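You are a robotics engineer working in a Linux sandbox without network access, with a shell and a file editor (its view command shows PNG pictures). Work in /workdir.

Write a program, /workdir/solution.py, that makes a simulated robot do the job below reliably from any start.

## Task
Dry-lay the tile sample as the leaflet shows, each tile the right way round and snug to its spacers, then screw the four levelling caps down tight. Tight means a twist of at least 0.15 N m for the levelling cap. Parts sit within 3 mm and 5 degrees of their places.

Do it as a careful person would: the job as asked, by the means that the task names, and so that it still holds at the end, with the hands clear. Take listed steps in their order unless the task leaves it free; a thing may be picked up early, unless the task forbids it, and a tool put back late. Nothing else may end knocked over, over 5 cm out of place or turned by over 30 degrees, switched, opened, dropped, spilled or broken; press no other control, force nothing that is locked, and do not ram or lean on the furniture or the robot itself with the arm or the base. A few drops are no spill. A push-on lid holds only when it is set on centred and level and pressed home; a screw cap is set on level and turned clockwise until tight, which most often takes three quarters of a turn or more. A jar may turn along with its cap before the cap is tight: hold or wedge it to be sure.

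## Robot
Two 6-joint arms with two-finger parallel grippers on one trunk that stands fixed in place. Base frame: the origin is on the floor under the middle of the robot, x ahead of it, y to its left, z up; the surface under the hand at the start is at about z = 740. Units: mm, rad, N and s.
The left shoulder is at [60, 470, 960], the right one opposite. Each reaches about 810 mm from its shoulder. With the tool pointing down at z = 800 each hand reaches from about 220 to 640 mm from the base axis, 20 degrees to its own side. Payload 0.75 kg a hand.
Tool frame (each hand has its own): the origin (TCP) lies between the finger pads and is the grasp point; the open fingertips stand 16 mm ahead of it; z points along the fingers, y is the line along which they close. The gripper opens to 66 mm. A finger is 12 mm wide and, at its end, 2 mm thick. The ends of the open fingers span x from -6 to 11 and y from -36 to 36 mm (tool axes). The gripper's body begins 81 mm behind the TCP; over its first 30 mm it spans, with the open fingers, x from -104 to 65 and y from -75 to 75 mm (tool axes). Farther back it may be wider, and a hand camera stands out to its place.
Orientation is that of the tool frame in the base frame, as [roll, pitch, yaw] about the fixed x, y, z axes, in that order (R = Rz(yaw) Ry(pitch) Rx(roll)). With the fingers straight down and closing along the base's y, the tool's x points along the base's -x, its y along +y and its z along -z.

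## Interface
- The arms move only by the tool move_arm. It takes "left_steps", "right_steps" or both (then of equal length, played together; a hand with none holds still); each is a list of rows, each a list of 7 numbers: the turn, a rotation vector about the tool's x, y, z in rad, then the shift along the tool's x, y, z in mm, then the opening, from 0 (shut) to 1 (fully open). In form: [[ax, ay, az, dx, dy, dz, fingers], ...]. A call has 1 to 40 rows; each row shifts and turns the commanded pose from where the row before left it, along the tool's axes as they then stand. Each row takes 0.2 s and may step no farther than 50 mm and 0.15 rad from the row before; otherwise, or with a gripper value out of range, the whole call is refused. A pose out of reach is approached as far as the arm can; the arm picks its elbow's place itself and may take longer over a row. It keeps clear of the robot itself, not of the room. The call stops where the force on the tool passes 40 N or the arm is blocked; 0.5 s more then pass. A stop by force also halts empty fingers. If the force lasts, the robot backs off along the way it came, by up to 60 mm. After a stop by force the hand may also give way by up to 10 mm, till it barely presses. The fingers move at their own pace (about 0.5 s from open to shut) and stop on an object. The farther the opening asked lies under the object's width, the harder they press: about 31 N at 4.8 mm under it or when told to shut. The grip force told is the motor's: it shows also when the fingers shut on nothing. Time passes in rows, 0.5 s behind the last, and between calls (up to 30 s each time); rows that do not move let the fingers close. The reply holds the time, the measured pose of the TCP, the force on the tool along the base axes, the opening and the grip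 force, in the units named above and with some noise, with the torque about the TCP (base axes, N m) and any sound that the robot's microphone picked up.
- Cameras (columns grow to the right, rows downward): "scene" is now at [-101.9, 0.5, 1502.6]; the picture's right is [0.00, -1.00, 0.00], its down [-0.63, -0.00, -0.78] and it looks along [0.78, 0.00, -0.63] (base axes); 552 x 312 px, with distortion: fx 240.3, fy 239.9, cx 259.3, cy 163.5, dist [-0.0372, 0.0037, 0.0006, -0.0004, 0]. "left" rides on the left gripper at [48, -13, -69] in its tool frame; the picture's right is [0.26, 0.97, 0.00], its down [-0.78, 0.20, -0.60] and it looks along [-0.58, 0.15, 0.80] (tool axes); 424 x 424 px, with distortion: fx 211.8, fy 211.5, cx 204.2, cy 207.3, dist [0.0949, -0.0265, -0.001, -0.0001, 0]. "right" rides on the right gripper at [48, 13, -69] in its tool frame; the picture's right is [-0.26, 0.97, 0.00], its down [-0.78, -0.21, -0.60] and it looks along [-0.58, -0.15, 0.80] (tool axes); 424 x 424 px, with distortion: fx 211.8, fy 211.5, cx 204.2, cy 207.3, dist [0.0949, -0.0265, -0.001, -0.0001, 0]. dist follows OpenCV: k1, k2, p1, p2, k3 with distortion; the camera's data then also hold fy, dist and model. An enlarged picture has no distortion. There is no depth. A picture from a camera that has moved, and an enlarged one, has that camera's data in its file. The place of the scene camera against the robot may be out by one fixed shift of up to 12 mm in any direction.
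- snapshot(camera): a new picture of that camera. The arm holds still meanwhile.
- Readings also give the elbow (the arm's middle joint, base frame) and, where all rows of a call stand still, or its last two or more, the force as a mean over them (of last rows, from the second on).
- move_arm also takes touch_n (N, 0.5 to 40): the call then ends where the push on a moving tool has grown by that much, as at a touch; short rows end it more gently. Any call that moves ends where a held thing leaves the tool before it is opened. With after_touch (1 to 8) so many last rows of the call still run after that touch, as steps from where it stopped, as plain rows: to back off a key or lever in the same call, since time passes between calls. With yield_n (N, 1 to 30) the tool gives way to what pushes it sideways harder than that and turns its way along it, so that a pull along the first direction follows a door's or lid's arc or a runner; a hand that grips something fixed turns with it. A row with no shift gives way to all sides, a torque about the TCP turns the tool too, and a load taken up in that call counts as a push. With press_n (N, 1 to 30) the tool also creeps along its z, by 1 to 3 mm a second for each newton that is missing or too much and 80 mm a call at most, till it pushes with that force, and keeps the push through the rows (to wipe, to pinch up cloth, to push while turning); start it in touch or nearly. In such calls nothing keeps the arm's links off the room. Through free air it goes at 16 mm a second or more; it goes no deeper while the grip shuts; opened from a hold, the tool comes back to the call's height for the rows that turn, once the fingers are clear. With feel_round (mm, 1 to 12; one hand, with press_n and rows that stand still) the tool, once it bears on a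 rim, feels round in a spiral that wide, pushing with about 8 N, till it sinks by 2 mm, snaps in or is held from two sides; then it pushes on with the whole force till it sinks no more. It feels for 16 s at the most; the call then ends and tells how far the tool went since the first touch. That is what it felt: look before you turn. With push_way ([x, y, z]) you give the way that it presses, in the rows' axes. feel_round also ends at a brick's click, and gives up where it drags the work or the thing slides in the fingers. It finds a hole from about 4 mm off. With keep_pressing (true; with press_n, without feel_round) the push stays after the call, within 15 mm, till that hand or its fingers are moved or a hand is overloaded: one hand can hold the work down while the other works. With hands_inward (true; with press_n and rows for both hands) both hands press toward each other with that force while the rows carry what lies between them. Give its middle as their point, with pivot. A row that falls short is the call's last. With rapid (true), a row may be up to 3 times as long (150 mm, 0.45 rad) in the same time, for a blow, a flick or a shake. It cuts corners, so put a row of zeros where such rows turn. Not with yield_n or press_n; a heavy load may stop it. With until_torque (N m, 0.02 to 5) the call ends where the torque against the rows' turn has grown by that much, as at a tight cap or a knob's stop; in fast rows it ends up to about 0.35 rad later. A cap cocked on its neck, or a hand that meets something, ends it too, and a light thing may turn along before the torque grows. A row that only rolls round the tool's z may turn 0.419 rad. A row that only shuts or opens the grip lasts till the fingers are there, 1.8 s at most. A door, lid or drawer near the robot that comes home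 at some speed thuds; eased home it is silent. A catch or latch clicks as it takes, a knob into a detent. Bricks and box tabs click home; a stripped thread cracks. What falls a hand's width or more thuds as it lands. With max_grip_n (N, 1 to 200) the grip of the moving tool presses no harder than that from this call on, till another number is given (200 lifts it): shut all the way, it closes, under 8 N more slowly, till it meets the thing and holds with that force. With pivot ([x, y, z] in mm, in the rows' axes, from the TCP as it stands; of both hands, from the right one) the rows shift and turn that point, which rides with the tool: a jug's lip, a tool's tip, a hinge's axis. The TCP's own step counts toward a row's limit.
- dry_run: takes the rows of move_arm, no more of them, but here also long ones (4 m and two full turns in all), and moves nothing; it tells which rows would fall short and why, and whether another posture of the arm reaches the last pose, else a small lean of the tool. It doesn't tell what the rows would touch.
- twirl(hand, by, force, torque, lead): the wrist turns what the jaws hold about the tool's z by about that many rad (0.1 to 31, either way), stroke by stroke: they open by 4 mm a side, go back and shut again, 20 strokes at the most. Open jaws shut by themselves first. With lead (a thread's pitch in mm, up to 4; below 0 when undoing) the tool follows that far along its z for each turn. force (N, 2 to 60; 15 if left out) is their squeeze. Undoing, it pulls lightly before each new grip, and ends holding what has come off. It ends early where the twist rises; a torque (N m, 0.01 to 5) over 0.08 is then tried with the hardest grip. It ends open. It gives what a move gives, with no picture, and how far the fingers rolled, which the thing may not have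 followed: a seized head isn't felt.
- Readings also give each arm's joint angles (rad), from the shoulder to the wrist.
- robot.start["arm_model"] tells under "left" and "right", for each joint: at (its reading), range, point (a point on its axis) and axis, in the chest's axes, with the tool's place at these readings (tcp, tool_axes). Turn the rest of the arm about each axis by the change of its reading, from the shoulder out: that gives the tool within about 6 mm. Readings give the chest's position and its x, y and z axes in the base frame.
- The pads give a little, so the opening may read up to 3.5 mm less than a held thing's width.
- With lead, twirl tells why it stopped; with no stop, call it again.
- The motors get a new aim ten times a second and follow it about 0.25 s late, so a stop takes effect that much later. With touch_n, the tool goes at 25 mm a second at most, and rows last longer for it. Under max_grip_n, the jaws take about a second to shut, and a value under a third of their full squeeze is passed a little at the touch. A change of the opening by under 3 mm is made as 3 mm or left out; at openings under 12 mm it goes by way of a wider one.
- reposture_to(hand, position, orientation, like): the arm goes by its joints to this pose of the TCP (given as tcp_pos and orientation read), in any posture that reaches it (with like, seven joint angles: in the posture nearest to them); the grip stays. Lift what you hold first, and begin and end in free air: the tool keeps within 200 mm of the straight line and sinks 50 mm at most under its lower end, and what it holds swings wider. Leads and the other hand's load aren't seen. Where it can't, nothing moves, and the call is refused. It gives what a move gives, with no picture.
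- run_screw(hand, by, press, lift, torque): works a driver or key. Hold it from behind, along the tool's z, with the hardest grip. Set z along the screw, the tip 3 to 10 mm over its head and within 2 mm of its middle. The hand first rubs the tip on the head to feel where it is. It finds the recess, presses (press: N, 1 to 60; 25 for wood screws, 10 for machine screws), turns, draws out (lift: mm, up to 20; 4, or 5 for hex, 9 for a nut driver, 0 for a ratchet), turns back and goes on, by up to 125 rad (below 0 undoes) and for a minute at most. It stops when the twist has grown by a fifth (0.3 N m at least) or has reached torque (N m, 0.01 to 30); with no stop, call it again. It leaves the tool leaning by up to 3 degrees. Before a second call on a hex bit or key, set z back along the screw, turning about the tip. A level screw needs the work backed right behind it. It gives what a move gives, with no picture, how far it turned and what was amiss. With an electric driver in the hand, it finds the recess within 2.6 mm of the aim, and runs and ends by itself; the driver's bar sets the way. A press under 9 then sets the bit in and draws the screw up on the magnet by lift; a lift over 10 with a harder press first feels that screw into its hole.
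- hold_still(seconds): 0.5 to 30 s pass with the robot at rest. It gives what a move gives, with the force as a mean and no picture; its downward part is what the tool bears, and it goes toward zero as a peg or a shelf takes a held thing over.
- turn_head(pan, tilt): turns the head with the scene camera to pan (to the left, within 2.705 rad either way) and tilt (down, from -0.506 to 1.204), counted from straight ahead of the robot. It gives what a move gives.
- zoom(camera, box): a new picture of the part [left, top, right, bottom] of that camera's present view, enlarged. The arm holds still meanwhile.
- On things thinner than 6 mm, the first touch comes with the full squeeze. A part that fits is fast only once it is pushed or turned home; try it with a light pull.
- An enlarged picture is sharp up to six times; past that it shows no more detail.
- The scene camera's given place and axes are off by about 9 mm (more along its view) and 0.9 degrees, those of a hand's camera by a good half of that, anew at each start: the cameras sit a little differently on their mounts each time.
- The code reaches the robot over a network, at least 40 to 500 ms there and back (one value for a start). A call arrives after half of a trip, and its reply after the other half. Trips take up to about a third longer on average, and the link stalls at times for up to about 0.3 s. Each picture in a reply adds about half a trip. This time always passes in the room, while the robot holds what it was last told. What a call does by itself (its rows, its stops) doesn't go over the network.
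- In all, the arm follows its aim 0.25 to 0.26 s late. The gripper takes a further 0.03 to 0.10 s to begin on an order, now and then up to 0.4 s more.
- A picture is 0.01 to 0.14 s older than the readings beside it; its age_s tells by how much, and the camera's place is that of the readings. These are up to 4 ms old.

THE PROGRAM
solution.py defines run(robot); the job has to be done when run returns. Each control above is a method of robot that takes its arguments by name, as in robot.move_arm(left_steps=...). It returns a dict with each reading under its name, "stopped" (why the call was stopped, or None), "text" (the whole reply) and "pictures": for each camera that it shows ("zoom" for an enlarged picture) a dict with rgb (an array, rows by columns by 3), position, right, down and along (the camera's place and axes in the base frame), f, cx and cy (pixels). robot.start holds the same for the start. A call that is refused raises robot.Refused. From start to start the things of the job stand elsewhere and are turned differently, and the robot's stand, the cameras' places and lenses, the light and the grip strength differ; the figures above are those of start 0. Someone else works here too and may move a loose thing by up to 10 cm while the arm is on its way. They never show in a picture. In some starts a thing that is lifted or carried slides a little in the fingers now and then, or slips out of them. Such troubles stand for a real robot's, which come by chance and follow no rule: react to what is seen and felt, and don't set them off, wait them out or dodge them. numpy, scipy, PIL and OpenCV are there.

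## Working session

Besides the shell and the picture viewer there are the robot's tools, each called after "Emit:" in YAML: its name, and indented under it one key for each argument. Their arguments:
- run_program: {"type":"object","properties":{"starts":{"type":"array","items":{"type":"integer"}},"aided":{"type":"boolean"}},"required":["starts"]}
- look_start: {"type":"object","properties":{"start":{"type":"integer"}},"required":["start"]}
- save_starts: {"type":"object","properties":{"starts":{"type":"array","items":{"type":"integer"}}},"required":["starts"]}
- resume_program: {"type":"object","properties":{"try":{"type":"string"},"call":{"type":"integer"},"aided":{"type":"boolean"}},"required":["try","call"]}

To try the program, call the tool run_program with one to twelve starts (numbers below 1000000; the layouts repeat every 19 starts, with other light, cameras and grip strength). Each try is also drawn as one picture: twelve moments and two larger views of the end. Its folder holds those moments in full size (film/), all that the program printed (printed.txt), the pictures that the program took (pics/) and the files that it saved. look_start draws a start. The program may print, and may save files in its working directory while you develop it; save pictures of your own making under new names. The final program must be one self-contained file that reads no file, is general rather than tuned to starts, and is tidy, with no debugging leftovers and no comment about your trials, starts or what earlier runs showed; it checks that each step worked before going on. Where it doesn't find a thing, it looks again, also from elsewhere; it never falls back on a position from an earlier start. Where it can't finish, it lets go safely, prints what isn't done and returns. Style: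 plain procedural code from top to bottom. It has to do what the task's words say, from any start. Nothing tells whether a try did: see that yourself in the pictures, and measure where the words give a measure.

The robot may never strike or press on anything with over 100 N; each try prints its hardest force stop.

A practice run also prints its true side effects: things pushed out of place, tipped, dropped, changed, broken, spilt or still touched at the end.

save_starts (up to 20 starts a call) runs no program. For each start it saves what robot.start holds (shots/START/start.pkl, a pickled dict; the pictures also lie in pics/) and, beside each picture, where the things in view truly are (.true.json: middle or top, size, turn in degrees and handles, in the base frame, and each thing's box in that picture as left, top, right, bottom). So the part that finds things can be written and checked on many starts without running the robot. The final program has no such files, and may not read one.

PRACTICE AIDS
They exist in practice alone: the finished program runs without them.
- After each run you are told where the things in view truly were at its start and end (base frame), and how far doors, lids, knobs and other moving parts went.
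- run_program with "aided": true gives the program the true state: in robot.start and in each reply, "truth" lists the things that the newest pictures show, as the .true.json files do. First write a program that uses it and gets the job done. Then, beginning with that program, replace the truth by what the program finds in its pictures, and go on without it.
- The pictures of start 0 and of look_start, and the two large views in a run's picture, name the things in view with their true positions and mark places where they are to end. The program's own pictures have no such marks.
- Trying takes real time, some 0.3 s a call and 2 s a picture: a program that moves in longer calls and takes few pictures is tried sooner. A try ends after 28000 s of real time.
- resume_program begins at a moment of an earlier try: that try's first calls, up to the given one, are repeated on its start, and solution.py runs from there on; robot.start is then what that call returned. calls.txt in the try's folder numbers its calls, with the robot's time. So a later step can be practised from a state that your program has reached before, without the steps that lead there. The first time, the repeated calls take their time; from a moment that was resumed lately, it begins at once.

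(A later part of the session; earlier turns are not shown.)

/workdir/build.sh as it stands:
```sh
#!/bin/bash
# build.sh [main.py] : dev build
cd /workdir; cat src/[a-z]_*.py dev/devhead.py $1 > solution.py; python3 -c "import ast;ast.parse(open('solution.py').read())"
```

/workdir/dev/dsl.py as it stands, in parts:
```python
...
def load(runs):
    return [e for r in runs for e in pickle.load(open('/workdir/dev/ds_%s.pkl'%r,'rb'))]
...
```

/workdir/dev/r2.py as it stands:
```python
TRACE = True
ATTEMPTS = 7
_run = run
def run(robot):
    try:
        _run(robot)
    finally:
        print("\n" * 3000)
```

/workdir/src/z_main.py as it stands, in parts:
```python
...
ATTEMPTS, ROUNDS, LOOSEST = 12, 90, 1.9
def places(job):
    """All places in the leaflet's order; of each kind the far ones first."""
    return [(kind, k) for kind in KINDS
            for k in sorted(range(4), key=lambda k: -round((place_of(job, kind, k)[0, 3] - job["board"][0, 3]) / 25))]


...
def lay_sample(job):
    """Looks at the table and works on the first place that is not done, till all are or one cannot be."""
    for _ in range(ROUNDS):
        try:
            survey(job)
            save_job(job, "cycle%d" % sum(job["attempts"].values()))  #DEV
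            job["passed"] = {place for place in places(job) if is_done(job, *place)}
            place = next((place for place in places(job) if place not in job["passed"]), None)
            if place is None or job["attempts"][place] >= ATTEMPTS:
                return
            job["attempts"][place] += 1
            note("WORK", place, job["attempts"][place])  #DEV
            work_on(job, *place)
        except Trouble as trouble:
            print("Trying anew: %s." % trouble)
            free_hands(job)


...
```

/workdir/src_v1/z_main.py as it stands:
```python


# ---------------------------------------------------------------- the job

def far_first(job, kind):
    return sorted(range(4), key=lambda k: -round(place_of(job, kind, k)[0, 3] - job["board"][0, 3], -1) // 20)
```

```bash
cd /workdir && cat src/g_slide.py; cat dev/devhead.py; cat dev/dsl.py; cat dev/r1.py; ls runs | tail -5; ls runs/034_start1 | head -60; ls shots
```

```text
# ---------------------------------------------------------------- sliding a tile home

PRESS_N, DRAG_N, HARDEST_N, FRICTION_RADIUS = 16.0, 6.0, 9.5, 34.0
SPACER_TIP_X = 10.0 - TILE_HALF
ENTRY_TILT = 2.5 * DEG


def exert(arm, G, wrench, still=1):
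    """Commands a true pose in which the fingertips exert a wrench; pressing down eases the joints' friction."""
    q = joints_to_read(arm, G)
    torques = jacobian(arm["hand"], q, LOW_TIP).T @ wrench
    if send(arm, [aim_for(arm, q + lead(arm, q, 0.72 * arm["way"]) + torques / STIFFNESS)], still):
        raise Trouble("the %s arm was stopped: %s" % (arm["hand"], arm["reply"]["stopped"]))


def set_ways(arm, G, onward):
    """Notes which way each joint has to turn from pose G onward."""
    dq = joints_to_read(arm, onward) - joints_to_read(arm, G)
    arm["way"] = np.where(abs(dq) > 0.04 * DEG, np.sign(dq), arm["way"])


def rocking_torque(arm):
    """The torque about the heading by which the tile pushes harder on one fingertip than on the other, in N mm."""
    M, force, torque = true_pose(arm), arm["reply"][arm["hand"] + "_force"], arm["reply"][arm["hand"] + "_ft_torque"]
    return (1000 * np.array(torque) - np.cross(M[:3, :3] @ LOW_TIP, force)) @ rot_z(heading_of(M))[:, 0]


def drag(arm, hold, goal, homing, step=2.0):
    """Drags the pressed tile towards a pose till it is there or stuck.

    To and from its shoulder the arm is stiff; across that it is soft. A drag mainly in the stiff direction is led
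    by position and steered by force; any other is led by force and kept on its line by position. Both
    fingertips are kept equally loaded.
    """
    M = true_pose(arm)
    now = M @ hold["grip"]
    to_tool = inv(now) @ tool_at(apply(M, LOW_TIP), leaning(heading_of(M), hold["lean"]), LOW_TIP)
    origin, yaw = now[:2, 3].copy(), yaw_of(now)
    length, turn = norm(goal[:2, 3] - origin), wrap(yaw_of(goal) - yaw)
    along = (goal[:2, 3] - origin) / length
    radial, tangential = rot_z(bearing(arm["hand"], origin))[:2, :2].T
    stiff, soft = radial * np.copysign(1, along @ radial), tangential * np.copysign(1, along @ tangential)
    by_force = along @ stiff < (0.75 if homing else 0.4)
    friction, lag, stuck = DRAG_N - 1.2 * (by_force and not homing), hold["lag"], 0
    for _ in range(int(2 * length / step) + 16):
        done = (now[:2, 3] - origin) @ along
        ahead = min(step, length - done)
        if ahead < 0.7 or stuck > (10 if by_force else 5):
            break
        on_line = origin + along * done
        way = 7 * along + on_line - now[:2, 3]
        way += stiff * max(0, (0 if by_force else 0.4) * norm(way) - way @ stiff)
        way /= norm(way)
        xy = on_line + 0.6 * ahead * along if by_force else now[:2, 3] + ahead * way
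        turn_due = np.clip(wrap(yaw + turn * min(1, 1.4 * (done + step) / length) - yaw_of(now)), -2.5 * DEG, 2.5 * DEG)
        share = np.r_[way, FRICTION_RADIUS * turn_due / 2.5]
        share /= norm(share)
        target = flat(*(xy + lag * radial), hold["z"], yaw_of(now) + 0.5 * turn_due)
        set_ways(arm, target @ to_tool, flat(*(target[:2, 3] + 2 * along), hold["z"], yaw_of(now) + turn_due) @ to_tool)
        force = stiff * DRAG_N * (share[:2] @ stiff) + soft * friction * (share[:2] @ soft)
        torque = hold["rock"] * rot_z(heading_of(M))[:, 0] + UP * DRAG_N * FRICTION_RADIUS * share[2]
        hold["wrench"] = np.r_[force, -PRESS_N, torque]
        exert(arm, target @ to_tool, hold["wrench"])
        before, now = now, true_pose(arm) @ hold["grip"]
        went, miss = now[:2, 3] - before[:2, 3], xy - now[:2, 3]
        if by_force:
            behind, miss = 0.6 * ahead - went @ along, miss - along * (miss @ along)
        else:
            behind = ((went @ stiff) * (way @ soft) - (went @ soft) * (way @ stiff)) * np.sign(way @ soft)
        lag = np.clip(lag + 0.6 * miss @ radial, -6, 6)
        friction = np.clip(friction + (0.3 if homing else 0.2 if by_force else 0.14) * np.clip(behind, -6, 2), 3, HARDEST_N)
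        hold["rock"] = np.clip(hold["rock"] + 0.3 * rocking_torque(arm), -500, 500)
        stuck = stuck + 1 if norm(went) < 0.3 else 0
        if TRACE: B = rot_z(bearing(arm["hand"], now[:3, 3])).T; note("     at", offset_of(hold["place"], now) * [1, 1, 57.3], "lag %.1f fr %.1f" % (lag, friction), "F", B @ arm["reply"][arm["hand"] + "_force"], "ur %.2f" % (way @ radial), "FP"[not by_force], "rock %.0f %.0f roll %.2f" % (hold["rock"], rocking_torque(arm), true_pose(arm)[2, 1] / DEG))  #DEV
    if not (stuck or homing):
        hold["lag"] = np.clip((hold["lag"] + lag) / 3, -2, 2)


def snugness(offset):
    """Under 1 where a tile is as snug as it should be."""
    return max(norm(offset[:2]) / 1.2, abs(offset[2]) / (1.6 * DEG))


def edge_goal(offset):
    """Where to drag an edge tile next. It gets between its two spacer tips a little turned, one front corner first."""
    x, y, yaw = offset
    side = -np.sign(yaw) if abs(yaw) > DEG else np.sign(y) or 1
    first, second = apply(flat(x, y, 0, yaw), [(-TILE_HALF, way * side * TILE_HALF, 0) for way in (-1, 1)])
    depth, gap = SPACER_TIP_X - first[0], side * first[1] + TILE_HALF
    staging = np.array([15, side * 3.5, -side * ENTRY_TILT])
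    if SPACER_TIP_X - second[0] > 1.5 or (depth > 0 and abs(gap) < 1.3):
        if abs(yaw) > 4.5 * DEG:
            return np.array([x + 11, 0.3 * y, 0.3 * yaw])
        if depth > 8.5 and abs(yaw) > 2 * DEG:
            return np.array([7.0, 0, -0.3 * yaw])
        return np.array([x - 4.5 if abs(yaw) > 2 * DEG and x < 11 else -2.5, 0, -0.3 * yaw])
    if depth > -1.5 and 0 < gap < 20 and abs(yaw) < 6 * DEG:
        return np.array([x - 1.5 - max(0.0, -depth), y - side * (gap + 1), -side * ENTRY_TILT])
    if depth > -2.5:
        return np.array([x + depth + 6, y, yaw + np.clip(staging[2] - yaw, -2 * DEG, 2 * DEG)])
    if gap > 56 or gap < -25:
        return np.array([max(17 + TILE_HALF * np.sin(abs(yaw)), min(x, 24)), np.sign(y) * (45 if gap > 0 else 15), yaw])
    if abs(yaw) > 4.5 * DEG and abs(y) < 18:
        return staging + ((14, 0, 0) if x < 22 else 0)
    if not -0.5 < gap < 9 or depth < -9:
        return staging + (TILE_HALF * np.sin(abs(yaw)), 0, 0)
    return np.array([x + depth - 3, y - side * (gap - 2), -side * ENTRY_TILT])


def corner_goal(offset):
    """Where to drag a corner tile next. It has to come in clear of its neighbours, and square."""
    x, y, yaw = offset
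    clear = 3 + TILE_HALF * abs(np.sin(yaw))
    if min(x, y) < clear - 4 and max(x, y) > 8:
        return np.array([max(x + 1, clear + 2), max(y + 1, clear + 2), 0])
    if max(x, y) > 16:
        return np.array([clear + 3, clear + 3, 0])
    if abs(yaw) > 1.4 * DEG:
        return np.array([x + 7, y + 7, 0]) if max(x, y) < 7 else np.array([2, 2, 0])
    left = np.maximum([x, y], 0.05)
    return np.r_[np.minimum([x, y], 0) - 2.5 * left / norm(left) - 0.6, 0]


def next_goal(kind, offset, farthest):
    step = (edge_goal if kind == "edge" else corner_goal)(offset) - offset
    return offset + step * min(1, farthest / norm(step[:2]))


def lies_aside(kind, offset):
    return kind == "edge" and abs(offset[1]) > 15


def path_ahead(kind, offset):
    """The offsets that a tile is to pass under one press: till it is in front of its place, or from there till it is in."""
    path, aside = [offset], lies_aside(kind, offset)
    while len(path) < 24 and (lies_aside(kind, path[-1] * 1.3) if aside else norm(path[-1][:2]) > 9):
        path.append(next_goal(kind, path[-1], 6))
    return path if aside else path + [path[-1] * (0.7, 0, 0.7), np.array([-2.0, -2.0 * (kind == "corner"), 0])]


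def slide_home(job, tile):
    """Presses two fingertips on a tile that lies by its place and slides it in, looking after each stretch."""
    kind, home = tile["kind"], place_of(job, tile["kind"], tile["place"])
    path = path_ahead(kind, offset_of(home, tile["pose"]))
    arm, opening, grip = plan_press(job, tile, [home @ flat(x, y, 0, yaw) for x, y, yaw in path])
    prisms = obstacles(job, tile, FACE_Z)
    work_with(job, arm)
    arm["opening"] = opening
    travel(job, arm, shift(0, 0, 14) @ tile["pose"] @ inv(grip), still=3)
    pic, camera = tile_picture(job, arm)
    seen = measure(pic, camera, kind, board_in(job, arm, pic, camera, tile) @ tile["pose"], 5)
    if seen is None or norm(seen[:2, 3] - tile["pose"][:2, 3]) > 7 or abs(offset_of(tile["pose"], seen)[2]) > 6 * DEG:
        raise Trouble("the tile does not lie as expected")
    tile["pose"] = levelled(seen)
    G = tile["pose"] @ inv(grip)
    settle(arm, shift(0, 0, 8) @ G, 1.5, 4.0, 1.0 * DEG, tries=4)
    follow(arm, straight(true_pose(arm), G, 3), 1)
    hold = {"lag": 0.0, "rock": 0.0, "z": seen[2, 3], "lean": np.arccos(-G[2, 2]), "wrench": np.array([0, 0, -PRESS_N, 0, 0, 0])}
    exert(arm, true_pose(arm), hold["wrench"])
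    for _ in range(14):
        pic, camera = tile_picture(job, arm)
        seen = measure(pic, camera, kind, tile["pose"], 4)
        if seen is None:
            break
        tile["pose"] = flat(*seen[:2, 3], hold["z"], yaw_of(seen))
        place = board_in(job, arm, pic, camera, tile) @ home
        offset = offset_of(place, seen)
        hold["grip"] = inv(true_pose(arm)) @ tile["pose"]
        hold["place"] = place  #DEV
        margin = rim_margin(hold["grip"], opening)
        for farthest in (14 if norm(offset[:2]) < 35 else 25, 10, 7, 4):
            x, y, yaw = next_goal(kind, offset, farthest)
            goal = flat(*apply(place, (x, y, 0))[:2], hold["z"], yaw_of(place) + yaw)
            G = goal @ inv(hold["grip"])
            room = clearance(moved_balls(G, hand_balls(arm["hand"], opening)), prisms) if can_reach(arm, G) else -np.inf
            if room > 1:
                break
        note("  slide", kind, tile["place"], offset * [1, 1, 57.3], "slip", difference(grip, hold["grip"])[[0, 1, 5]] * [1, 1, 57.3], "rim %.0f room %.0f" % (margin, room), "t %.0f" % arm["reply"]["clock"], np.array([x, y, yaw * 57.3]) if snugness(offset) >= 0.7 else "snug")  #DEV
        if snugness(offset) < 0.7 or margin < 2.5 or room <= 1:
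            break
        if opening < 40 and lies_aside(kind, path[0]) and not lies_aside(kind, offset):
            break
        drag(arm, hold, goal, homing=min(x, y) < 0 if kind == "corner" else x < min(6.5, offset[0] - 3))
        tile["pose"] = levelled(true_pose(arm) @ hold["grip"])
    G = true_pose(arm)
    for share in (0.5, 0.0):
        exert(arm, G, share * hold["wrench"] * (0.6, 0.6, 1, 0, 0, 0), 0)
    rise(arm, 14)

import pickle, os, time
np.set_printoptions(precision=2, suppress=True, linewidth=220)
def note(*a): print(*a)
LOG = []
def save_job(job, name):
    d = {k: v for k, v in job.items() if k not in ("robot", "arms")}
    d["arms"] = {h: {k: v for k, v in a.items() if k != "robot"} for h, a in job["arms"].items()}
    pickle.dump(d, open(name + ".pkl", "wb"))
    pickle.dump(LOG, open("log.pkl", "wb"))
    print("saved", name, "at clock", max(a["reply"]["clock"] for a in job["arms"].values()))
def load_job(robot, path):
    job = pickle.load(open(path, "rb")); job["robot"] = robot
    for a in job["arms"].values(): a["robot"] = robot
    return job
_take_reply = take_reply
def take_reply(arm, reply):
    LOG.append((arm["hand"], arm["aim"].copy(), {k: v for k, v in reply.items() if k not in ("pictures", "truth")}))
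    return _take_reply(arm, reply)
def state(arm, tag=""):
    r = arm["reply"]; h = arm["hand"]; M = true_pose(arm)
    print(tag, "t", r["clock"], "tip", apply(M, TIP), "F", np.array(r[h + "_force"]), "T", np.array(r[h + "_ft_torque"]), "w", r[h + "_grip_width"], r[h + "_finger_force"])
TRACE, INFO = False, {}
import sys,glob,pickle,json
from PIL import Image
exec("".join(open(f).read() for f in sorted(glob.glob('/workdir/src/[a-h]_*.py'))))
np.set_printoptions(precision=2, suppress=True, linewidth=220)
NOTES=[]
def note(*a): NOTES.append(a)
TRACE=False
def full(p):
    p=dict(p); p['rgb']=np.array(Image.open(p['file']).convert('RGB')); h,w=p['rgb'].shape[:2]
    p['hidden']=np.unpackbits(p['hidden'])[:h*w].reshape(h,w); return p
def load(runs):
    return [e for r in runs for e in pickle.load(open('/workdir/dev/ds_%s.pkl'%r,'rb'))]
def draw(pic,camera,M,E,hit=None,s=2):
    im=cv2.resize(pic['rgb'],None,fx=s,fy=s,interpolation=cv2.INTER_CUBIC)
    P=apply(inv(camera)@M,E[:,:3]); uv=project(pic,P); vis=in_sight(pic,P,uv)
    for i,(u,v) in enumerate(uv.clip(-1e4,1e4)):
        c=(0,255,0) if hit is not None and hit[i] else (255,0,255) if vis[i] else (90,90,255)
        cv2.circle(im,(int(round((u+.5)*s-.5)),int(round((v+.5)*s-.5))),2,c,-1)
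    return im
TRACE, STOP_AT = True, None
ATTEMPTS = 3
def run(robot):
    job = load_job(robot, "/workdir/runs/025_start0/cycle13.pkl")
    job.update(attempts=collections.Counter())
    try:
        lay_sample(job)
    finally:
        print("\n" * 3000)
033_start5
034_start1
034_start3
034_start6
034_start8
calls.txt
cycle0.pkl
cycle1.pkl
cycle10.pkl
cycle11.pkl
cycle12.pkl
cycle13.pkl
cycle14.pkl
cycle15.pkl
cycle16.pkl
cycle17.pkl
cycle18.pkl
cycle19.pkl
cycle2.pkl
cycle20.pkl
cycle21.pkl
cycle3.pkl
cycle4.pkl
cycle5.pkl
cycle6.pkl
cycle7.pkl
cycle8.pkl
cycle9.pkl
down_cap0_1.pkl
down_cap1_1.pkl
down_cap3_1.pkl
down_corner0_1.pkl
down_corner1_1.pkl
down_corner2_1.pkl
down_corner3_1.pkl
down_edge0_1.pkl
down_edge1_1.pkl
down_edge2_1.pkl
down_edge3_1.pkl
film
film.png
log.pkl
pics
printed.txt
solution.py
0
1
10
11
12
13
14
15
16
17
18
2
3
4
5
6
7
8
9
```

```bash
cd /workdir && cat src/b_vision.py
```

```text
# ---------------------------------------------------------------- what the parts look like

COLOURS = {"teal": (62, 104, 98), "cream": (212, 188, 156), "yellow": (215, 155, 52), "red": (166, 79, 54),
           "board": (150, 158, 130), "screw": (48, 46, 42), "wood": (140, 108, 78), "side": (70, 76, 58),
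           "tile side": (66, 60, 48), "cap": (195, 48, 42), "cap side": (115, 24, 20), "bore": (50, 12, 10)}
RINGS = ((74.0, "teal", "cream"), (78.25, "cream", "teal"), (83.25, "teal", "cream"))
STARS = ((70.25, 18.08, "cream", "teal"), (60.2, 14.15, "yellow", "cream"))
FANS = ((13.2, "teal", "cream"), (20.28, "cream", "red"), (34.27, "red", "cream"))
DOT_RADIUS, SCREW_AT, SCREW_RADIUS = 13.17, 118.3, 3.8
HOME = {"centre": (0, 0), "edge": (PITCH, 0), "corner": (PITCH, PITCH)}


def log_colour(rgb):
    return np.log(np.asarray(rgb, np.float32) + 8)


def marks(points, tangents, left, right):
    """Rows of point, tangent, log colour step from left to right, and whether only hue or only size of the step counts.

    No colour on the right stands for anything less red; the two sides of a cap's fold may be lit either way.
    """
    step = log_colour(COLOURS[right]) - log_colour(COLOURS[left]) if right else np.array([-0.6, 0.3, 0.3])
    n = len(points)
    return np.c_[points, tangents, np.tile(np.r_[step, right is None, right == "cap side"], (n, 1))]


def line_marks(a, b, left, right, n):
    a, b = np.array(a, float), np.array(b, float)
    return marks(a + (np.arange(n)[:, None] + 0.5) / n * (b - a), np.tile((b - a) / norm(b - a), (n, 1)), left, right)


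def arc_marks(centre, radius, start, end, inside, outside, n):
    a = (start + (end - start) * (np.arange(n) + 0.5) / n) * DEG
    return marks(np.array(centre) + radius * np.c_[np.cos(a), np.sin(a), 0 * a],
                 np.c_[-np.sin(a), np.cos(a), 0 * a], inside, outside)


def moved_marks(M, E):
    return np.c_[apply(M, E[:, :3]), E[:, 3:6] @ M[:3, :3].T, E[:, 6:]]


def star_marks(origin, start, end, n):
    rows = []
    for tip, notch, inside, outside in STARS:
        a, b = (np.array([x - origin, notch * (tip - x) / (tip - notch), 0])
                for x in (max(start, notch + 1.5), min(end, tip - 5)))
        rows += [line_marks(b, a, inside, outside, n), line_marks(a * (1, -1, 1), b * (1, -1, 1), inside, outside, n)]
    return rows


def board_marks():
    rim, low = BOARD_HALF, -TILE_THICK
    quarter = np.vstack(star_marks(0, 0, 27.5, 6) + [
        arc_marks((0, 0, 0), DOT_RADIUS, 0, 90, "red", "yellow", 8),
        arc_marks((SCREW_AT, SCREW_AT, low + 0.35), SCREW_RADIUS, 0, 360, "screw", "board", 10),
        line_marks((rim, 4 - rim, low), (rim, rim - 4, low), "board", "wood", 22),
        line_marks((rim, 4 - rim, low), (rim, rim - 4, low), "board", "side", 14)])
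    return np.vstack([moved_marks(flat(0, 0, 0, k * QUARTER), quarter) for k in range(4)])


# A tile's frame is at the middle of its face; x points out of the pattern, for a corner tile y as well.
MARKS = {
    "centre": board_marks(),
    "edge": np.vstack(star_marks(PITCH, 33.5, 99, 12)
                      + [arc_marks((-PITCH, 0, 0), r, -18.5, 18.5, a, b, 20) for r, a, b in RINGS]),
    "corner": np.vstack([arc_marks((-PITCH, -PITCH, 0), r, 27, 63, a, b, 18) for r, a, b in RINGS]
                        + [arc_marks((TILE_HALF, TILE_HALF, 0), r, 188, 262, a, b, int(0.7 * r)) for r, a, b in FANS]),
}


def cap_marks(seen_from):
    """Edges of a cap, whose frame is at the middle of its top, as seen from a point given in that frame."""
    low, ledge = -CAP_HEIGHT, FLANGE_HEIGHT - CAP_HEIGHT
    side = np.arccos(min(1.0, CAP_RADIUS / max(norm(seen_from[:2]), 1e-6)))
    near = min(side / DEG, 75.0)
    rows = [arc_marks((0, 0, 0), CAP_RADIUS, -near, near, "cap", "cap side", 20),
            arc_marks((0, 0, 0), CAP_RADIUS, 105, 255, "cap", None, 20),
            arc_marks((0, 0, 0), BORE_RADIUS, 0, 360, "bore", "cap", 16),
            arc_marks((0, 0, low), FLANGE_RADIUS, -near, near, "cap", None, 24),
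            arc_marks((0, 0, ledge), FLANGE_RADIUS, -near, near, "cap", "cap side", 20)]
    x, y = CAP_RADIUS * np.cos(side), CAP_RADIUS * np.sin(side)
    rows += [line_marks((x, y, -12), (x, y, -1), "cap", None, 6), line_marks((x, -y, -1), (x, -y, -12), "cap", None, 6)]
    return moved_marks(flat(0, 0, 0, np.arctan2(seen_from[1], seen_from[0])), np.vstack(rows))


def pattern(x, y):
    """The colours of the finished sample at points counted from its middle."""
    rgb = np.empty(x.shape + (3,), np.float32)
    rgb[:] = COLOURS["cream"]
    far, near = np.maximum(abs(x), abs(y)), np.minimum(abs(x), abs(y))
    for r, inside, _ in RINGS[::-1]:
        rgb[np.hypot(x, y) < r] = COLOURS[inside]
    for r, inside, _ in FANS[::-1]:
        rgb[np.hypot(far - PITCH - TILE_HALF, near - PITCH - TILE_HALF) < r] = COLOURS[inside]
    for tip, notch, inside, _ in STARS:
        rgb[near < notch * (tip - far) / (tip - notch)] = COLOURS[inside]
    rgb[np.hypot(x, y) < DOT_RADIUS] = COLOURS["red"]
    return rgb


def rim_marks(kind, seen_from):
    """The edges between a tile's face and those of its sides that are seen from a point given in its frame."""
    rim = TILE_HALF + 0.25
    side = line_marks((rim, 2 - rim, -0.35), (rim, rim - 2, -0.35), "cream", "tile side", 14)
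    E = np.vstack([side[:0]] + [moved_marks(flat(0, 0, 0, k * QUARTER), side) for k in range(4)
                                if rot_z(k * QUARTER)[:, 0] @ seen_from > rim + 0.4 * seen_from[2]])
    face = pattern(*(0.96 * E[:, :2] + HOME[kind]).T)
    E[:, 6:9] = log_colour(COLOURS["tile side"]) - log_colour(face)
    E[(face == COLOURS["teal"]).all(1), 6:10] = 0.56, -0.24, -0.32, True
    return E


# ---------------------------------------------------------------- measuring in pictures

def given_camera(pic):
    u, _, v = np.linalg.svd(np.c_[pic["right"], pic["down"], pic["along"]])
    return pose(u @ v, pic["position"])


def project(pic, P):
    """Pixels of points given in the camera's frame."""
    z = np.maximum(P[..., 2], 1e-3)
    x, y = P[..., 0] / z, P[..., 1] / z
    if pic.get("dist") is not None:
        k1, k2, p1, p2, k3 = pic["dist"]
        r2 = np.minimum(x * x + y * y, 3.0)
        g = 1 + r2 * (k1 + r2 * (k2 + r2 * k3))
        x, y = x * g + 2 * p1 * x * y + p2 * (r2 + 2 * x * x), y * g + p1 * (r2 + 2 * y * y) + 2 * p2 * x * y
    return np.stack([pic["cx"] + pic["f"] * x, pic["cy"] + pic.get("fy", pic["f"]) * y], -1)


def sample(pic, uv, border=cv2.BORDER_REPLICATE):
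    uv = np.clip(uv, -1e4, 1e4).astype(np.float32)
    return cv2.remap(pic["rgb"].astype(np.float32), uv[..., 0], uv[..., 1], cv2.INTER_LINEAR, borderMode=border)


def in_sight(pic, P, uv):
    """Which points, given in the camera's frame and as pixels, are in the picture and not behind a finger."""
    rows, columns = pic["rgb"].shape[:2]
    inside = (uv > 3).all(1) & (uv < (columns - 4, rows - 4)).all(1) & (P[:, 2] > 0.55 * norm(P, axis=1))
    if "hidden" in pic:
        u, v = np.round(uv[inside]).astype(int).T
        inside[inside] = pic["hidden"][v, u] == 0
    return inside


def find_edges(pic, M, E, reach):
    """Seeks each mark of a model at pose M (camera frame) across its edge; gives hit, pixel and normal."""
    P = apply(M, E[:, :3])
    uv = project(pic, P)
    t = project(pic, P + 0.1 * E[:, 3:6] @ M[:3, :3].T) - uv
    t /= norm(t, axis=1, keepdims=True) + 1e-12
    n = np.c_[-t[:, 1], t[:, 0]]
    s = np.arange(-2 * (int(reach) + 4), 2 * (int(reach) + 4) + 1) / 2
    across = uv[:, None] + s[None, :, None] * n[:, None]
    profile = sum(sample(pic, across + k * t[:, None]) for k in (-1, 0, 1)) / 3
    logs = log_colour(profile)
    step = np.zeros_like(logs)
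    step[:, 3:-3] = logs[:, 6:] - logs[:, :-6]
    hue_only = E[:, 9] > 0
    step[hue_only] -= step[hue_only].mean(2, keepdims=True)
    size = norm(E[:, 6:9], axis=1)[:, None]
    along = (step * E[:, None, 6:9]).sum(2) / size
    along = np.where(E[:, 10:11] > 0, abs(along), along)
    slope = norm(gaussian_filter1d(profile, 1.5, axis=1, order=1), axis=2)
    ok = np.zeros(slope.shape, bool)
    ok[:, 1:-1] = (slope[:, 1:-1] > slope[:, :-2]) & (slope[:, 1:-1] >= slope[:, 2:])
    ok &= (along > np.where(hue_only, 0.7, 0.82)[:, None] * norm(step, axis=2)) & (abs(s) <= reach)
    ok &= (along > 0.25 * size) & (along < 2.2 * size)
    i = np.arange(len(E))
    j = np.where(ok, np.minimum(along / size, 0.7) - 0.3 * abs(s) / reach, -9).argmax(1).clip(1, len(s) - 2)
    before, peak, after = slope[i, j - 1], slope[i, j], slope[i, j + 1]
    found = uv + (s[j] + 0.25 * (before - after) / np.minimum(before - 2 * peak + after, -1e-6))[:, None] * n
    return ok[i, j] & in_sight(pic, P, found), found, n


def fit_marks(pic, camera, M, E, spread, reaches=(6, 3, 2)):
    """Moves pose M, within its spread, till its marks lie on the picture's edges.

    Gives the pose, which marks were matched, and the pose's covariance.
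    """
    spread = np.maximum(np.array(spread, float), 1e-6)
    seen = inv(camera) @ M
    x = np.zeros(6)

    def misses(x, points, found, n):
        return ((project(pic, apply(seen @ nudge(x * spread), points)) - found) * n).sum(1)

    for reach in reaches:
        hit, found, n = find_edges(pic, seen @ nudge(x * spread), E, reach)
        data = E[hit, :3], found[hit], n[hit]
        for scale in (reach / 2, reach / 3, reach / 5, reach / 5):
            e = misses(x, *data)
            J = np.array([misses(x + d, *data) - e for d in np.eye(6) * 1e-3]).T / 1e-3
            w = 1 / (1 + (e / scale) ** 2) / 0.7 ** 2
            H = J.T @ (J * w[:, None]) + np.eye(6)
            x = x - np.linalg.solve(H, J.T @ (w * e) + x)
    hit[hit] = abs(misses(x, *data)) < 0.8
    return M @ nudge(x * spread), hit, inv(H) * np.outer(spread, spread)


def plan_view(pic, camera, middle, half, scale):
    """The picture as seen from above on the level of 'middle'; rows run along y, columns along x."""
    xs, ys = (middle[k] + scale * np.arange(-int(half[k] / scale), int(half[k] / scale) + 1) for k in (0, 1))
    X, Y = np.meshgrid(xs, ys)
    P = apply(inv(camera), np.dstack([X, Y, np.full(X.shape, middle[2])]))
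    return xs, ys, sample(pic, project(pic, P), cv2.BORDER_CONSTANT)


def colour_features(rgb):
    logs = log_colour(rgb)
    return np.dstack([logs[..., 0] - logs[..., 1], logs[..., 1] - logs[..., 2], 0.6 * logs[..., 1]])


def peaks(score, count, gap):
    score = score.copy()
    for _ in range(count):
        i, j = np.unravel_index(score.argmax(), score.shape)
        yield i, j, score[i, j]
        score[max(0, i - gap):i + gap + 1, max(0, j - gap):j + gap + 1] = -9


def tile_candidates(pic, camera, kind, middle, half, yaws, count, scale=1.5):
    """Likely poses of a tile, by matching its pattern in a plan view."""
    xs, ys, rgb = plan_view(pic, camera, middle, np.add(half, TILE_HALF), scale)
    features = colour_features(rgb)
    lit = rgb.max(2) > 38
    if not lit.any():
        return []
    features[~lit] = features[lit].mean(0)
    features = cv2.GaussianBlur(features, (0, 0), 1.2 / scale)
    k = int(24 / scale)
    X, Y = np.meshgrid(*[scale * np.arange(-k, k + 1)] * 2)
    scores = []
    for yaw in yaws:
        c, s = np.cos(yaw), np.sin(yaw)
        x, y = (np.clip(v, -TILE_HALF, TILE_HALF) for v in (c * X + s * Y, c * Y - s * X))
        template = cv2.GaussianBlur(colour_features(pattern(x + HOME[kind][0], y + HOME[kind][1])), (0, 0), 1.5 / scale)
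        scores.append(cv2.matchTemplate(features, template, cv2.TM_CCOEFF_NORMED))
    scores = np.array(scores)
    return [flat(xs[j + k], ys[i + k], middle[2], yaws[scores[:, i, j].argmax()])
            for i, j, value in peaks(scores.max(0), count, k) if value > 0.3]


def cap_candidates(pic, camera, middle, half, count):
    """Likely poses of upright caps, by matching their outline with what is deep red in a plan view."""
    xs, ys, rgb = plan_view(pic, camera, middle, np.add(half, 70), 1.0)
    red = (colour_features(rgb)[..., 0] > 0.95).astype(np.float32)
    poses = []
    _, labels, stats, centres = cv2.connectedComponentsWithStats(red.astype(np.uint8))
    for label in 1 + np.argsort(-stats[1:, 4])[:count]:
        if stats[label, 4] < 250:
            break
        ray = np.r_[centres[label] + (xs[0], ys[0]), middle[2]] - camera[:3, 3]
        foot = np.clip(ray[:2] * CAP_HEIGHT / (ray[2] - CAP_HEIGHT), -42, 42)
        X, Y = np.meshgrid(*[np.arange(-60.0, 61)] * 2)
        outline = np.hypot(X - foot[0], Y - foot[1]) < FLANGE_RADIUS - 1
        for t in np.linspace(0, 1, 8):
            outline |= np.hypot(X - t * foot[0], Y - t * foot[1]) < CAP_RADIUS
        score = cv2.filter2D((labels == label).astype(np.float32), -1, outline / np.float32(outline.sum()),
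                             borderType=cv2.BORDER_CONSTANT)
        n = max(1, int(round(stats[label, 4] / outline.sum())))
        poses += [flat(xs[j], ys[i], middle[2]) for i, j, _ in peaks(score, n, 28)]
    return poses


def marks_of(kind, M, camera):
    eye = apply(inv(M), camera[:3, 3])
    if kind == "cap":
        return cap_marks(eye)
    return np.vstack([MARKS[kind], rim_marks(kind, eye)]) if kind != "centre" and eye[2] < 80 else MARKS[kind]


def fit_part(pic, camera, kind, M, spread, reach_mm=6.0):
    """Fits a tile, a cap or the board; gives the pose, the share of its visible marks matched and the covariance."""
    pixels_per_mm = pic["f"] / max(apply(inv(camera), M[:3, 3])[2], 30.0)
    reach = float(np.clip(reach_mm * pixels_per_mm, 3, 24))
    reaches = [r for r in (reach, reach / 2, reach / 4) if r > 2.5] + [2.5, 2]
    E = marks_of(kind, M, camera)
    M, hit, covariance = fit_marks(pic, camera, M, E, spread, reaches)
    P = apply(inv(camera) @ M, E[:, :3])
    if "dump" in globals(): dump(pic, camera, M, kind, E, hit)  #DEV
    return M, hit.sum() / max(in_sight(pic, P, project(pic, P)).sum(), 0.5 * len(E)), covariance
```

```bash
cd /workdir && ls shots/1 shots/1/pics && python3 - <<'E'
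import json,glob,numpy as np
for s in range(19):
    f=sorted(glob.glob(f'shots/{s}/pics/*scene*.true.json')+glob.glob(f'shots/{s}/*scene*.true.json'))[0]
    T=json.load(open(f))
    if s==1: print(json.dumps(T)[:1800])
    things=T if isinstance(T,list) else T.get('things',T)
    out=[]
    for t in things:
        n=t['name']; p=t.get('middle') or t.get('top')
        d=min(np.hypot(p[0]-60,p[1]-y) for y in (470,-470))
        out.append((n,int(p[0]),int(p[1]),int(d)))
    print(s,' '.join(f"{n.split()[-1] if 0 else n[:12]}({x},{y}|{d})" for n,x,y,d in out if 'cap' in n or 'leaf' in n), ' tiles maxd', max(d for n,x,y,d in out if 'tile' in n and 'sample' not in n))
E
grep -n "truly\|moved\|someone" -i runs/034_start1/printed.txt | head; grep -v "^ *$" runs/034_start1/printed.txt | tail -40 | cut -c1-200
```

```text
shots/1:
pics
start.pkl

shots/1/pics:
000_left.json
000_left.png
000_left.true.json
000_right.json
000_right.png
000_right.true.json
000_scene.json
000_scene.png
000_scene.true.json
  head board share 0.76 [-0.01  0.05 -0.17 -0.03 -0.04  0.  ]
  post 0 share 0.83 height 0.43
  post 1 share 0.80 height 0.29
  post 3 share 0.87 height 0.51
survey EEEEKKKKCCCC min share 0.97 e0(0.3 -0.2 0.5) e1(-0.3 -0.7 -0.1) e2(0.4 0.4 1.6) e3(0.0 -0.4 -0.7) c0(0.4 0.4 -0.4) c1(-0.2 -0.5 -0.0) c2(-0.5 -0.2 -0.1) c3(-0.4 0.9 0.6)
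saved cycle17 at clock 1714.8
WORK ('cap', 2) 4
Trying anew: no cap lies where a hand can take it.
  head board share 0.77 [ 0.01  0.04 -0.17 -0.01 -0.03  0.  ]
  post 0 share 0.85 height 0.40
  post 1 share 0.84 height 0.28
  post 3 share 0.87 height 0.49
survey EEEEKKKKCCCC min share 0.97 e0(0.3 -0.2 0.5) e1(-0.3 -0.6 -0.1) e2(0.4 0.4 1.6) e3(0.0 -0.4 -0.7) c0(0.3 0.4 -0.4) c1(-0.2 -0.5 -0.0) c2(-0.5 -0.2 -0.1) c3(-0.4 0.9 0.6)
saved cycle18 at clock 1724.5
WORK ('cap', 2) 5
Trying anew: no cap lies where a hand can take it.
  head board share 0.77 [ 0.01  0.05 -0.22 -0.03 -0.05  0.  ]
  post 0 share 0.87 height 0.43
  post 1 share 0.81 height 0.31
  post 3 share 0.85 height 0.53
survey EEEEKKKKCCCC min share 0.97 e0(0.4 -0.2 0.4) e1(-0.3 -0.7 -0.2) e2(0.3 0.4 1.6) e3(0.0 -0.4 -0.7) c0(0.4 0.4 -0.4) c1(-0.2 -0.5 -0.0) c2(-0.5 -0.2 -0.1) c3(-0.4 0.9 0.6)
saved cycle19 at clock 1734.3
WORK ('cap', 2) 6
Trying anew: no cap lies where a hand can take it.
  head board share 0.77 [-0.01  0.06 -0.18 -0.03 -0.04  0.  ]
  post 0 share 0.87 height 0.46
  post 1 share 0.79 height 0.28
  post 3 share 0.86 height 0.51
survey EEEEKKKKCCCC min share 0.97 e0(0.3 -0.2 0.5) e1(-0.3 -0.7 -0.1) e2(0.4 0.4 1.6) e3(0.0 -0.4 -0.7) c0(0.4 0.4 -0.4) c1(-0.2 -0.5 -0.0) c2(-0.4 -0.2 -0.1) c3(-0.4 0.9 0.6)
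saved cycle20 at clock 1744.1
WORK ('cap', 2) 7
Trying anew: no cap lies where a hand can take it.
  head board share 0.77 [-0.04  0.07 -0.15 -0.03 -0.05  0.01]
  post 0 share 0.85 height 0.40
  post 1 share 0.82 height 0.29
  post 3 share 0.85 height 0.52
survey EEEEKKKKCCCC min share 0.96 e0(0.3 -0.2 0.5) e1(-0.3 -0.7 -0.1) e2(0.3 0.4 1.6) e3(0.0 -0.4 -0.7) c0(0.4 0.4 -0.4) c1(-0.2 -0.5 -0.0) c2(-0.5 -0.2 -0.1) c3(-0.4 0.9 0.6)
saved cycle21 at clock 1754.0
Not done: tightening the near right cap.
passed {('edge', 0): 2, ('edge', 1): 1, ('edge', 3): 1, ('edge', 2): 1, ('corner', 0): 3, ('corner', 3): 1, ('corner', 1): 1, ('corner', 2): 1, ('cap', 0): 1, ('cap', 3): 1, ('cap', 1): 1, ('cap', 2):Traceback (most recent call last):
  File "<stdin>", line 10, in <module>
  File "<stdin>", line 10, in <genexpr>
TypeError: 'NoneType' object is not subscriptable
```

```bash
cd /workdir && python3 -c "
import json
T=json.load(open('shots/1/pics/000_scene.true.json'))
print(json.dumps(T)[:3000])"
```

```text
{"time_s": 0.0, "things": [{"name": "edge tile", "centre": [418.0, 113.0, 748.0], "size": [58.0, 58.0, 16.0], "yaw": 77.0, "tilt": 0, "foot_top_z": [740.0, 756.0], "box": [250, 123, 269, 140]}, {"name": "corner tile", "centre": [394.0, 248.0, 748.0], "size": [58.0, 58.0, 16.0], "yaw": 30.0, "tilt": 0, "foot_top_z": [740.0, 756.0], "box": [215, 122, 233, 140]}, {"name": "edge tile", "centre": [423.0, -423.0, 748.0], "size": [58.0, 58.0, 16.0], "yaw": 10.0, "tilt": 0, "foot_top_z": [740.0, 756.0], "box": [391, 146, 412, 162]}, {"name": "corner tile", "centre": [372.0, -300.0, 748.0], "size": [58.0, 58.0, 16.0], "yaw": -89.0, "tilt": 0, "foot_top_z": [740.0, 756.0], "box": [359, 152, 378, 169]}, {"name": "edge tile", "centre": [518.0, 334.0, 748.0], "size": [58.0, 58.0, 16.0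], "yaw": -134.0, "tilt": 0, "foot_top_z": [740.0, 756.0], "box": [203, 96, 222, 113]}, {"name": "corner tile", "centre": [531.0, 179.0, 748.0], "size": [58.0, 58.0, 16.0], "yaw": -162.0, "tilt": 0, "foot_top_z": [740.0, 756.0], "box": [242, 101, 257, 115]}, {"name": "edge tile", "centre": [485.0, -297.0, 748.0], "size": [58.0, 58.0, 16.0], "yaw": -148.0, "tilt": 0, "foot_top_z": [740.0, 756.0], "box": [356, 127, 377, 144]}, {"name": "corner tile", "centre": [529.0, -396.0, 748.0], "size": [58.0, 58.0, 16.0], "yaw": 127.0, "tilt": 0, "foot_top_z": [740.0, 756.0], "box": [380, 123, 402, 140]}, {"name": "levelling cap", "centre": [756.0, 247.0, 754.0], "size": [36.0, 36.0, 28.0], "yaw": 89.0, "tilt": 0, "foot_top_z": [740.0, 768.0], "box": [242, 66, 249, 76]}, {"name": "levelling cap", "centre": [601.0, 71.0, 754.0], "size": [36.0, 36.0, 28.0], "yaw": 59.0, "tilt": 0, "foot_top_z": [740.0, 768.0], "box": [273, 94, 282, 105]}, {"name": "levelling cap", "centre": [618.0, -231.0, 754.0], "size": [36.0, 36.0, 28.0], "yaw": -63.0, "tilt": 0, "foot_top_z": [740.0, 768.0], "box": [344, 102, 355, 113]}, {"name": "levelling cap", "centre": [641.0, -340.0, 754.0], "size": [36.0, 36.0, 28.0], "yaw": -88.0, "tilt": 0, "foot_top_z": [740.0, 768.0], "box": [370, 102, 381, 113]}]}
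```

```bash
cd /workdir && python3 - <<'E'
import json,glob,numpy as np
for s in range(19):
    T=json.load(open(f'shots/{s}/pics/000_scene.true.json'))['things']
    out=[]
    for t in T:
        n=t['name']; p=t['centre']
        d=min(np.hypot(p[0]-60,p[1]-y) for y in (470,-470))
        out.append((n,int(p[0]),int(p[1]),int(d)))
    print(s,len(out),' '.join(f"({x},{y}|{d})" for n,x,y,d in out if 'cap' in n ), ' tiles:', sorted(d for n,x,y,d in out if 'tile' in n)[-3:], 'x', min(x for n,x,y,d in out),max(x for n,x,y,d in out if 'tile' in n), 'y',min(y for n,x,y,d in out),max(y for n,x,y,d in out))
E
ls runs | wc -l
```

```text
0 12 (700,286|665) (625,209|622) (558,-285|531) (657,-233|642)  tiles: [517, 584, 616] x 401 672 y -306 394
1 12 (756,247|730) (601,71|672) (618,-231|607) (641,-340|595)  tiles: [477, 505, 553] x 372 531 y -423 334
2 12 (548,351|502) (647,209|642) (702,-241|681) (663,-306|624)  tiles: [481, 550, 586] x 391 567 y -345 443
3 12 (711,337|664) (643,198|643) (690,-134|714) (677,-255|653)  tiles: [545, 550, 588] x 398 600 y -388 364
4 12 (580,371|529) (689,202|683) (693,-229|677) (682,-351|633)  tiles: [500, 528, 572] x 371 590 y -377 405
5 12 (607,334|563) (558,84|630) (663,-248|642) (729,-368|676)  tiles: [496, 512, 582] x 390 554 y -504 334
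6 12 (572,348|526) (569,273|545) (520,-191|537) (539,-252|526)  tiles: [447, 456, 512] x 280 475 y -386 355
7 12 (603,276|576) (642,174|652) (610,-242|595) (598,-330|555)  tiles: [519, 521, 569] x 368 568 y -381 351
8 12 (616,205|615) (642,114|682) (595,-221|590) (733,-289|696)  tiles: [498, 499, 509] x 353 556 y -453 360
9 12 (619,372|567) (646,237|630) (647,-137|674) (683,-308|643)  tiles: [488, 524, 558] x 375 565 y -334 407
10 12 (611,369|560) (645,209|640) (635,-251|615) (691,-322|648)  tiles: [501, 502, 540] x 358 556 y -387 369
11 12 (517,382|465) (688,240|668) (588,-241|575) (585,-423|527)  tiles: [451, 472, 527] x 382 505 y -426 409
12 12 (648,272|620) (548,71|630) (727,-294|689) (620,-339|575)  tiles: [493, 503, 569] x 367 564 y -392 291
13 12 (679,316|637) (661,217|652) (712,-140|730) (620,-164|638)  tiles: [504, 516, 537] x 384 544 y -328 348
14 12 (671,372|618) (711,225|695) (638,-173|649) (649,-283|617)  tiles: [543, 545, 564] x 406 576 y -357 447
15 12 (592,272|567) (621,192|626) (614,-215|609) (597,-326|555)  tiles: [472, 498, 518] x 330 545 y -394 356
16 12 (622,384|568) (622,184|630) (677,-129|704) (672,-226|658)  tiles: [470, 557, 569] x 384 577 y -404 395
17 12 (675,368|623) (656,194|656) (637,-273|609) (725,-349|675)  tiles: [517, 543, 589] x 382 576 y -410 418
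18 12 (615,319|575) (647,226|635) (673,-259|648) (755,-294|716)  tiles: [527, 527, 591] x 405 564 y -349 431
40
```

View /workdir/runs/034_start1/film.png

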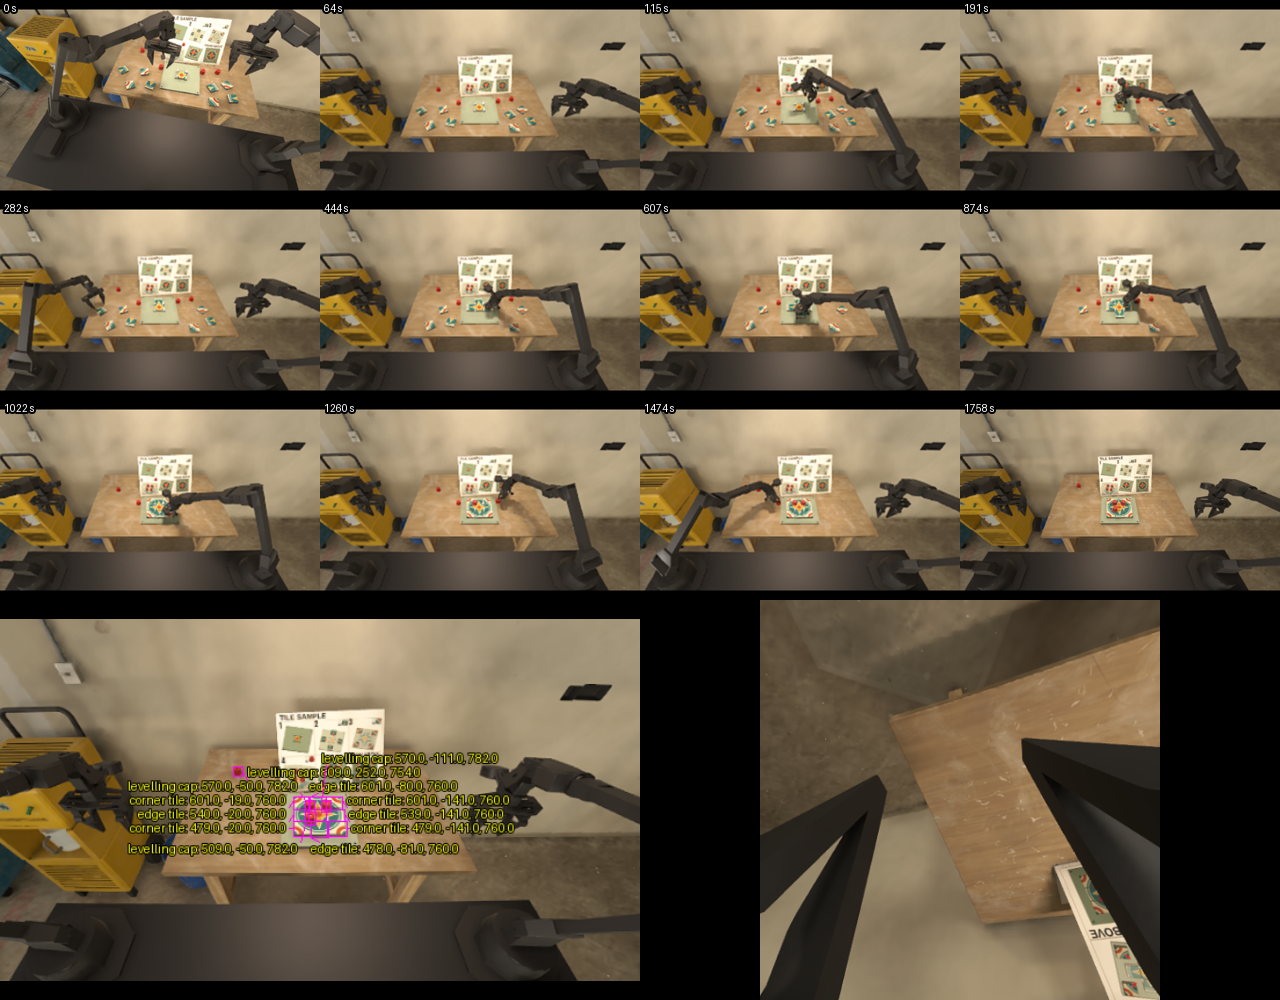

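```bash
cd /workdir && python3 - <<'E'
import pickle,glob,numpy as np
s=pickle.load(open('shots/1/start.pkl','rb'))
m=s['arm_model']['left']
print({k:v for k,v in m.items() if k!='joints'} if isinstance(m,dict) else m)
try:
    for j in m['joints']: print(j)
except Exception as e: print(e)
for f in sorted(glob.glob('runs/03*/log.pkl')):
    L=pickle.load(open(f,'rb'))
    q=np.array([r[h+'_joint angles'] for h,a,r in L])
    print(f,np.degrees(q.max(0)).round(1),np.degrees(q.min(0)).round(1))
E
grep -c "no longer where" runs/0[23]*/printed.txt | grep -v ":0"; grep -n "plan cap" -A3 runs/034_start1/printed.txt | cut -c1-170 | tail -20; grep -n "no longer where" -B3 runs/034*/printed.txt | cut -c1-200
```

```text
{'at': [0.96412, 0.57544, 0.00017, 0.88104, 0.00052, 1.70903, 0.95888], 'range': [[-3.05433, 3.05433], [-1.81514, 1.22173], [0.0, 0.0], [0.03491, 3.10669], [-3.05433, 3.05433], [-1.8326, 2.19911], [-3.05433, 3.05433]], 'point': [[60.0, 470.0, -48.0], [60.0, 470.0, 0.0], [60.0, 470.0, 0.0], [181.6, 294.8, 219.3], [294.9, 131.6, 242.1], [351.5, 50.0, 253.5], [350.0, 52.0, 148.8]], 'axis': [[0.0, 0.0, -1.0], [0.8215, 0.5702, 0.0], [0.0, 0.0, 0.0], [0.8215, 0.5702, 0.0], [-0.5664, 0.8162, -0.1141], [0.8216, 0.5701, -0.0006], [0.0141, -0.0193, 0.9997]], 'slides': [False, False, False, False, False, False, False], 'tcp': [348.7, 53.8, 53.8], 'tool_axes': [[-0.9999, 0.0044, 0.0134], [0.0047, 0.9998, 0.0193], [-0.0133, 0.0193, -0.9997]]}
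'joints'
runs/032_start0/log.pkl [ 56.   68.7   0.  127.2  42.  107.4 149.9] [  -0.9  -17.5    0.    31.1  -47.8   21.6 -160.5]
runs/032_start7/log.pkl [ 56.2  67.6   0.  131.9  38.4  92.1  96.2] [ -2.7 -22.9   0.   31.7 -52.3  18.2 -90.5]
runs/034_start1/log.pkl [ 59.4  70.2   0.  127.3  44.8  94.9 154.3] [  -3.   -17.6    0.    27.8  -61.2   25.3 -133.2]
runs/034_start3/log.pkl [ 57.9  69.2   0.  128.8  61.6  91.1  89.7] [  -4.1  -19.6    0.    29.6  -64.3   15.5 -135.3]
runs/034_start6/log.pkl [ 59.9  63.3   0.  138.4  43.   93.6 131.2] [  -1.5  -20.8    0.    35.   -48.4   15.5 -138.4]
runs/034_start8/log.pkl [ 60.3  66.7   0.  129.   34.4  93.1 112.3] [  -0.8  -19.     0.    35.2  -50.1   22.9 -132.9]
runs/020_start0/printed.txt:2
runs/034_start1/printed.txt:1
runs/034_start8/printed.txt:1
767:plan cap 0 cost 19.8 of 17.9 right arrives [ 639.82 -321.76]
768-  travel right [ 641.96 -319.66  797.  ] miss [2.41 0.34 3.2 ] rows 19
769-  measure cap share 0.75 [-0.15  0.11 -0.09 -0.04  0.46  0.  ]
770-  go right [ 641.78 -319.69  781.91] miss [1.56 0.25 1.7 ]
--
876:plan cap 3 cost 21.1 of 14.4 right arrives [ 614.74 -212.86]
877-  travel right [ 614.17 -214.41  796.45] miss [1.22 0.36 1.15] rows 20
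878-  measure cap share 0.73 [-0.07 -0.02 -0.41  0.16  0.63 -0.  ]
879-  go right [ 614.17 -214.48  781.04] miss [-1.84 -0.56 -2.27]
--
975:plan cap 1 cost 27.3 of 13.7 left arrives [593.68  89.63]
976-  travel left [593.45  90.14 797.37] miss [ 1.96 -1.4   3.68] rows 23
977-  measure cap share 0.79 [ 0.41  0.24 -0.41 -0.05  0.61  0.  ]
978-  go left [593.84  89.87 781.96] miss [-0.32  0.84 -0.68]
--
1074:plan cap 2 cost 93.0 of 13.4 left relay [747.12 267.97]
1075-  travel left [747.35 267.9  798.04] miss [-1.27 -0.05 -0.91] rows 23
1076-  measure cap share 0.04 [ 3.27  3.25 -0.58 -0.02 -0.03  0.  ]
1077-Trying anew: the cap is no longer where it was seen.
runs/034_start1/printed.txt-1074-plan cap 2 cost 93.0 of 13.4 left relay [747.12 267.97]
runs/034_start1/printed.txt-1075-  travel left [747.35 267.9  798.04] miss [-1.27 -0.05 -0.91] rows 23
runs/034_start1/printed.txt-1076-  measure cap share 0.04 [ 3.27  3.25 -0.58 -0.02 -0.03  0.  ]
runs/034_start1/printed.txt:1077:Trying anew: the cap is no longer where it was seen.
--
runs/034_start8/printed.txt-51-plan edge 0 cost 23.9 of 21.3 right arrives [ 393.08 -342.74]
runs/034_start8/printed.txt-52-  travel right [ 391.85 -340.75  790.45] miss [-3.5  -1.37  0.47] rows 28
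runs/034_start8/printed.txt-53-  measure edge share 0.02 [-2.58 -5.61 -0.35  0.   -0.02  2.05]
runs/034_start8/printed.txt:54:Trying anew: the edge is no longer where it was seen.
```

```bash
cd /workdir && cp -r src src_v4 && python3 - <<'E'
p='src/z_main.py'; s=open(p).read()
s=s.replace('''    """Looks at the table and works on the first place that is not done, till all are or one cannot be."""''','''    """Looks at the table and works on the first place that is not done; no step is begun before the last is done."""''')
s=s.replace('''            place = next((place for place in places(job) if place not in job["passed"]), None)
            if place is None or job["attempts"][place] >= ATTEMPTS:
                return
''','''            undone = [place for place in places(job) if place not in job["passed"]]
            place = next((place for place in undone if place[0] == undone[0][0] and job["attempts"][place] < ATTEMPTS), None)
            if place is None:
                return
''')
open(p,'w').write(s)
E
./build.sh dev/r2.py && echo ok
```

```text
ok
```

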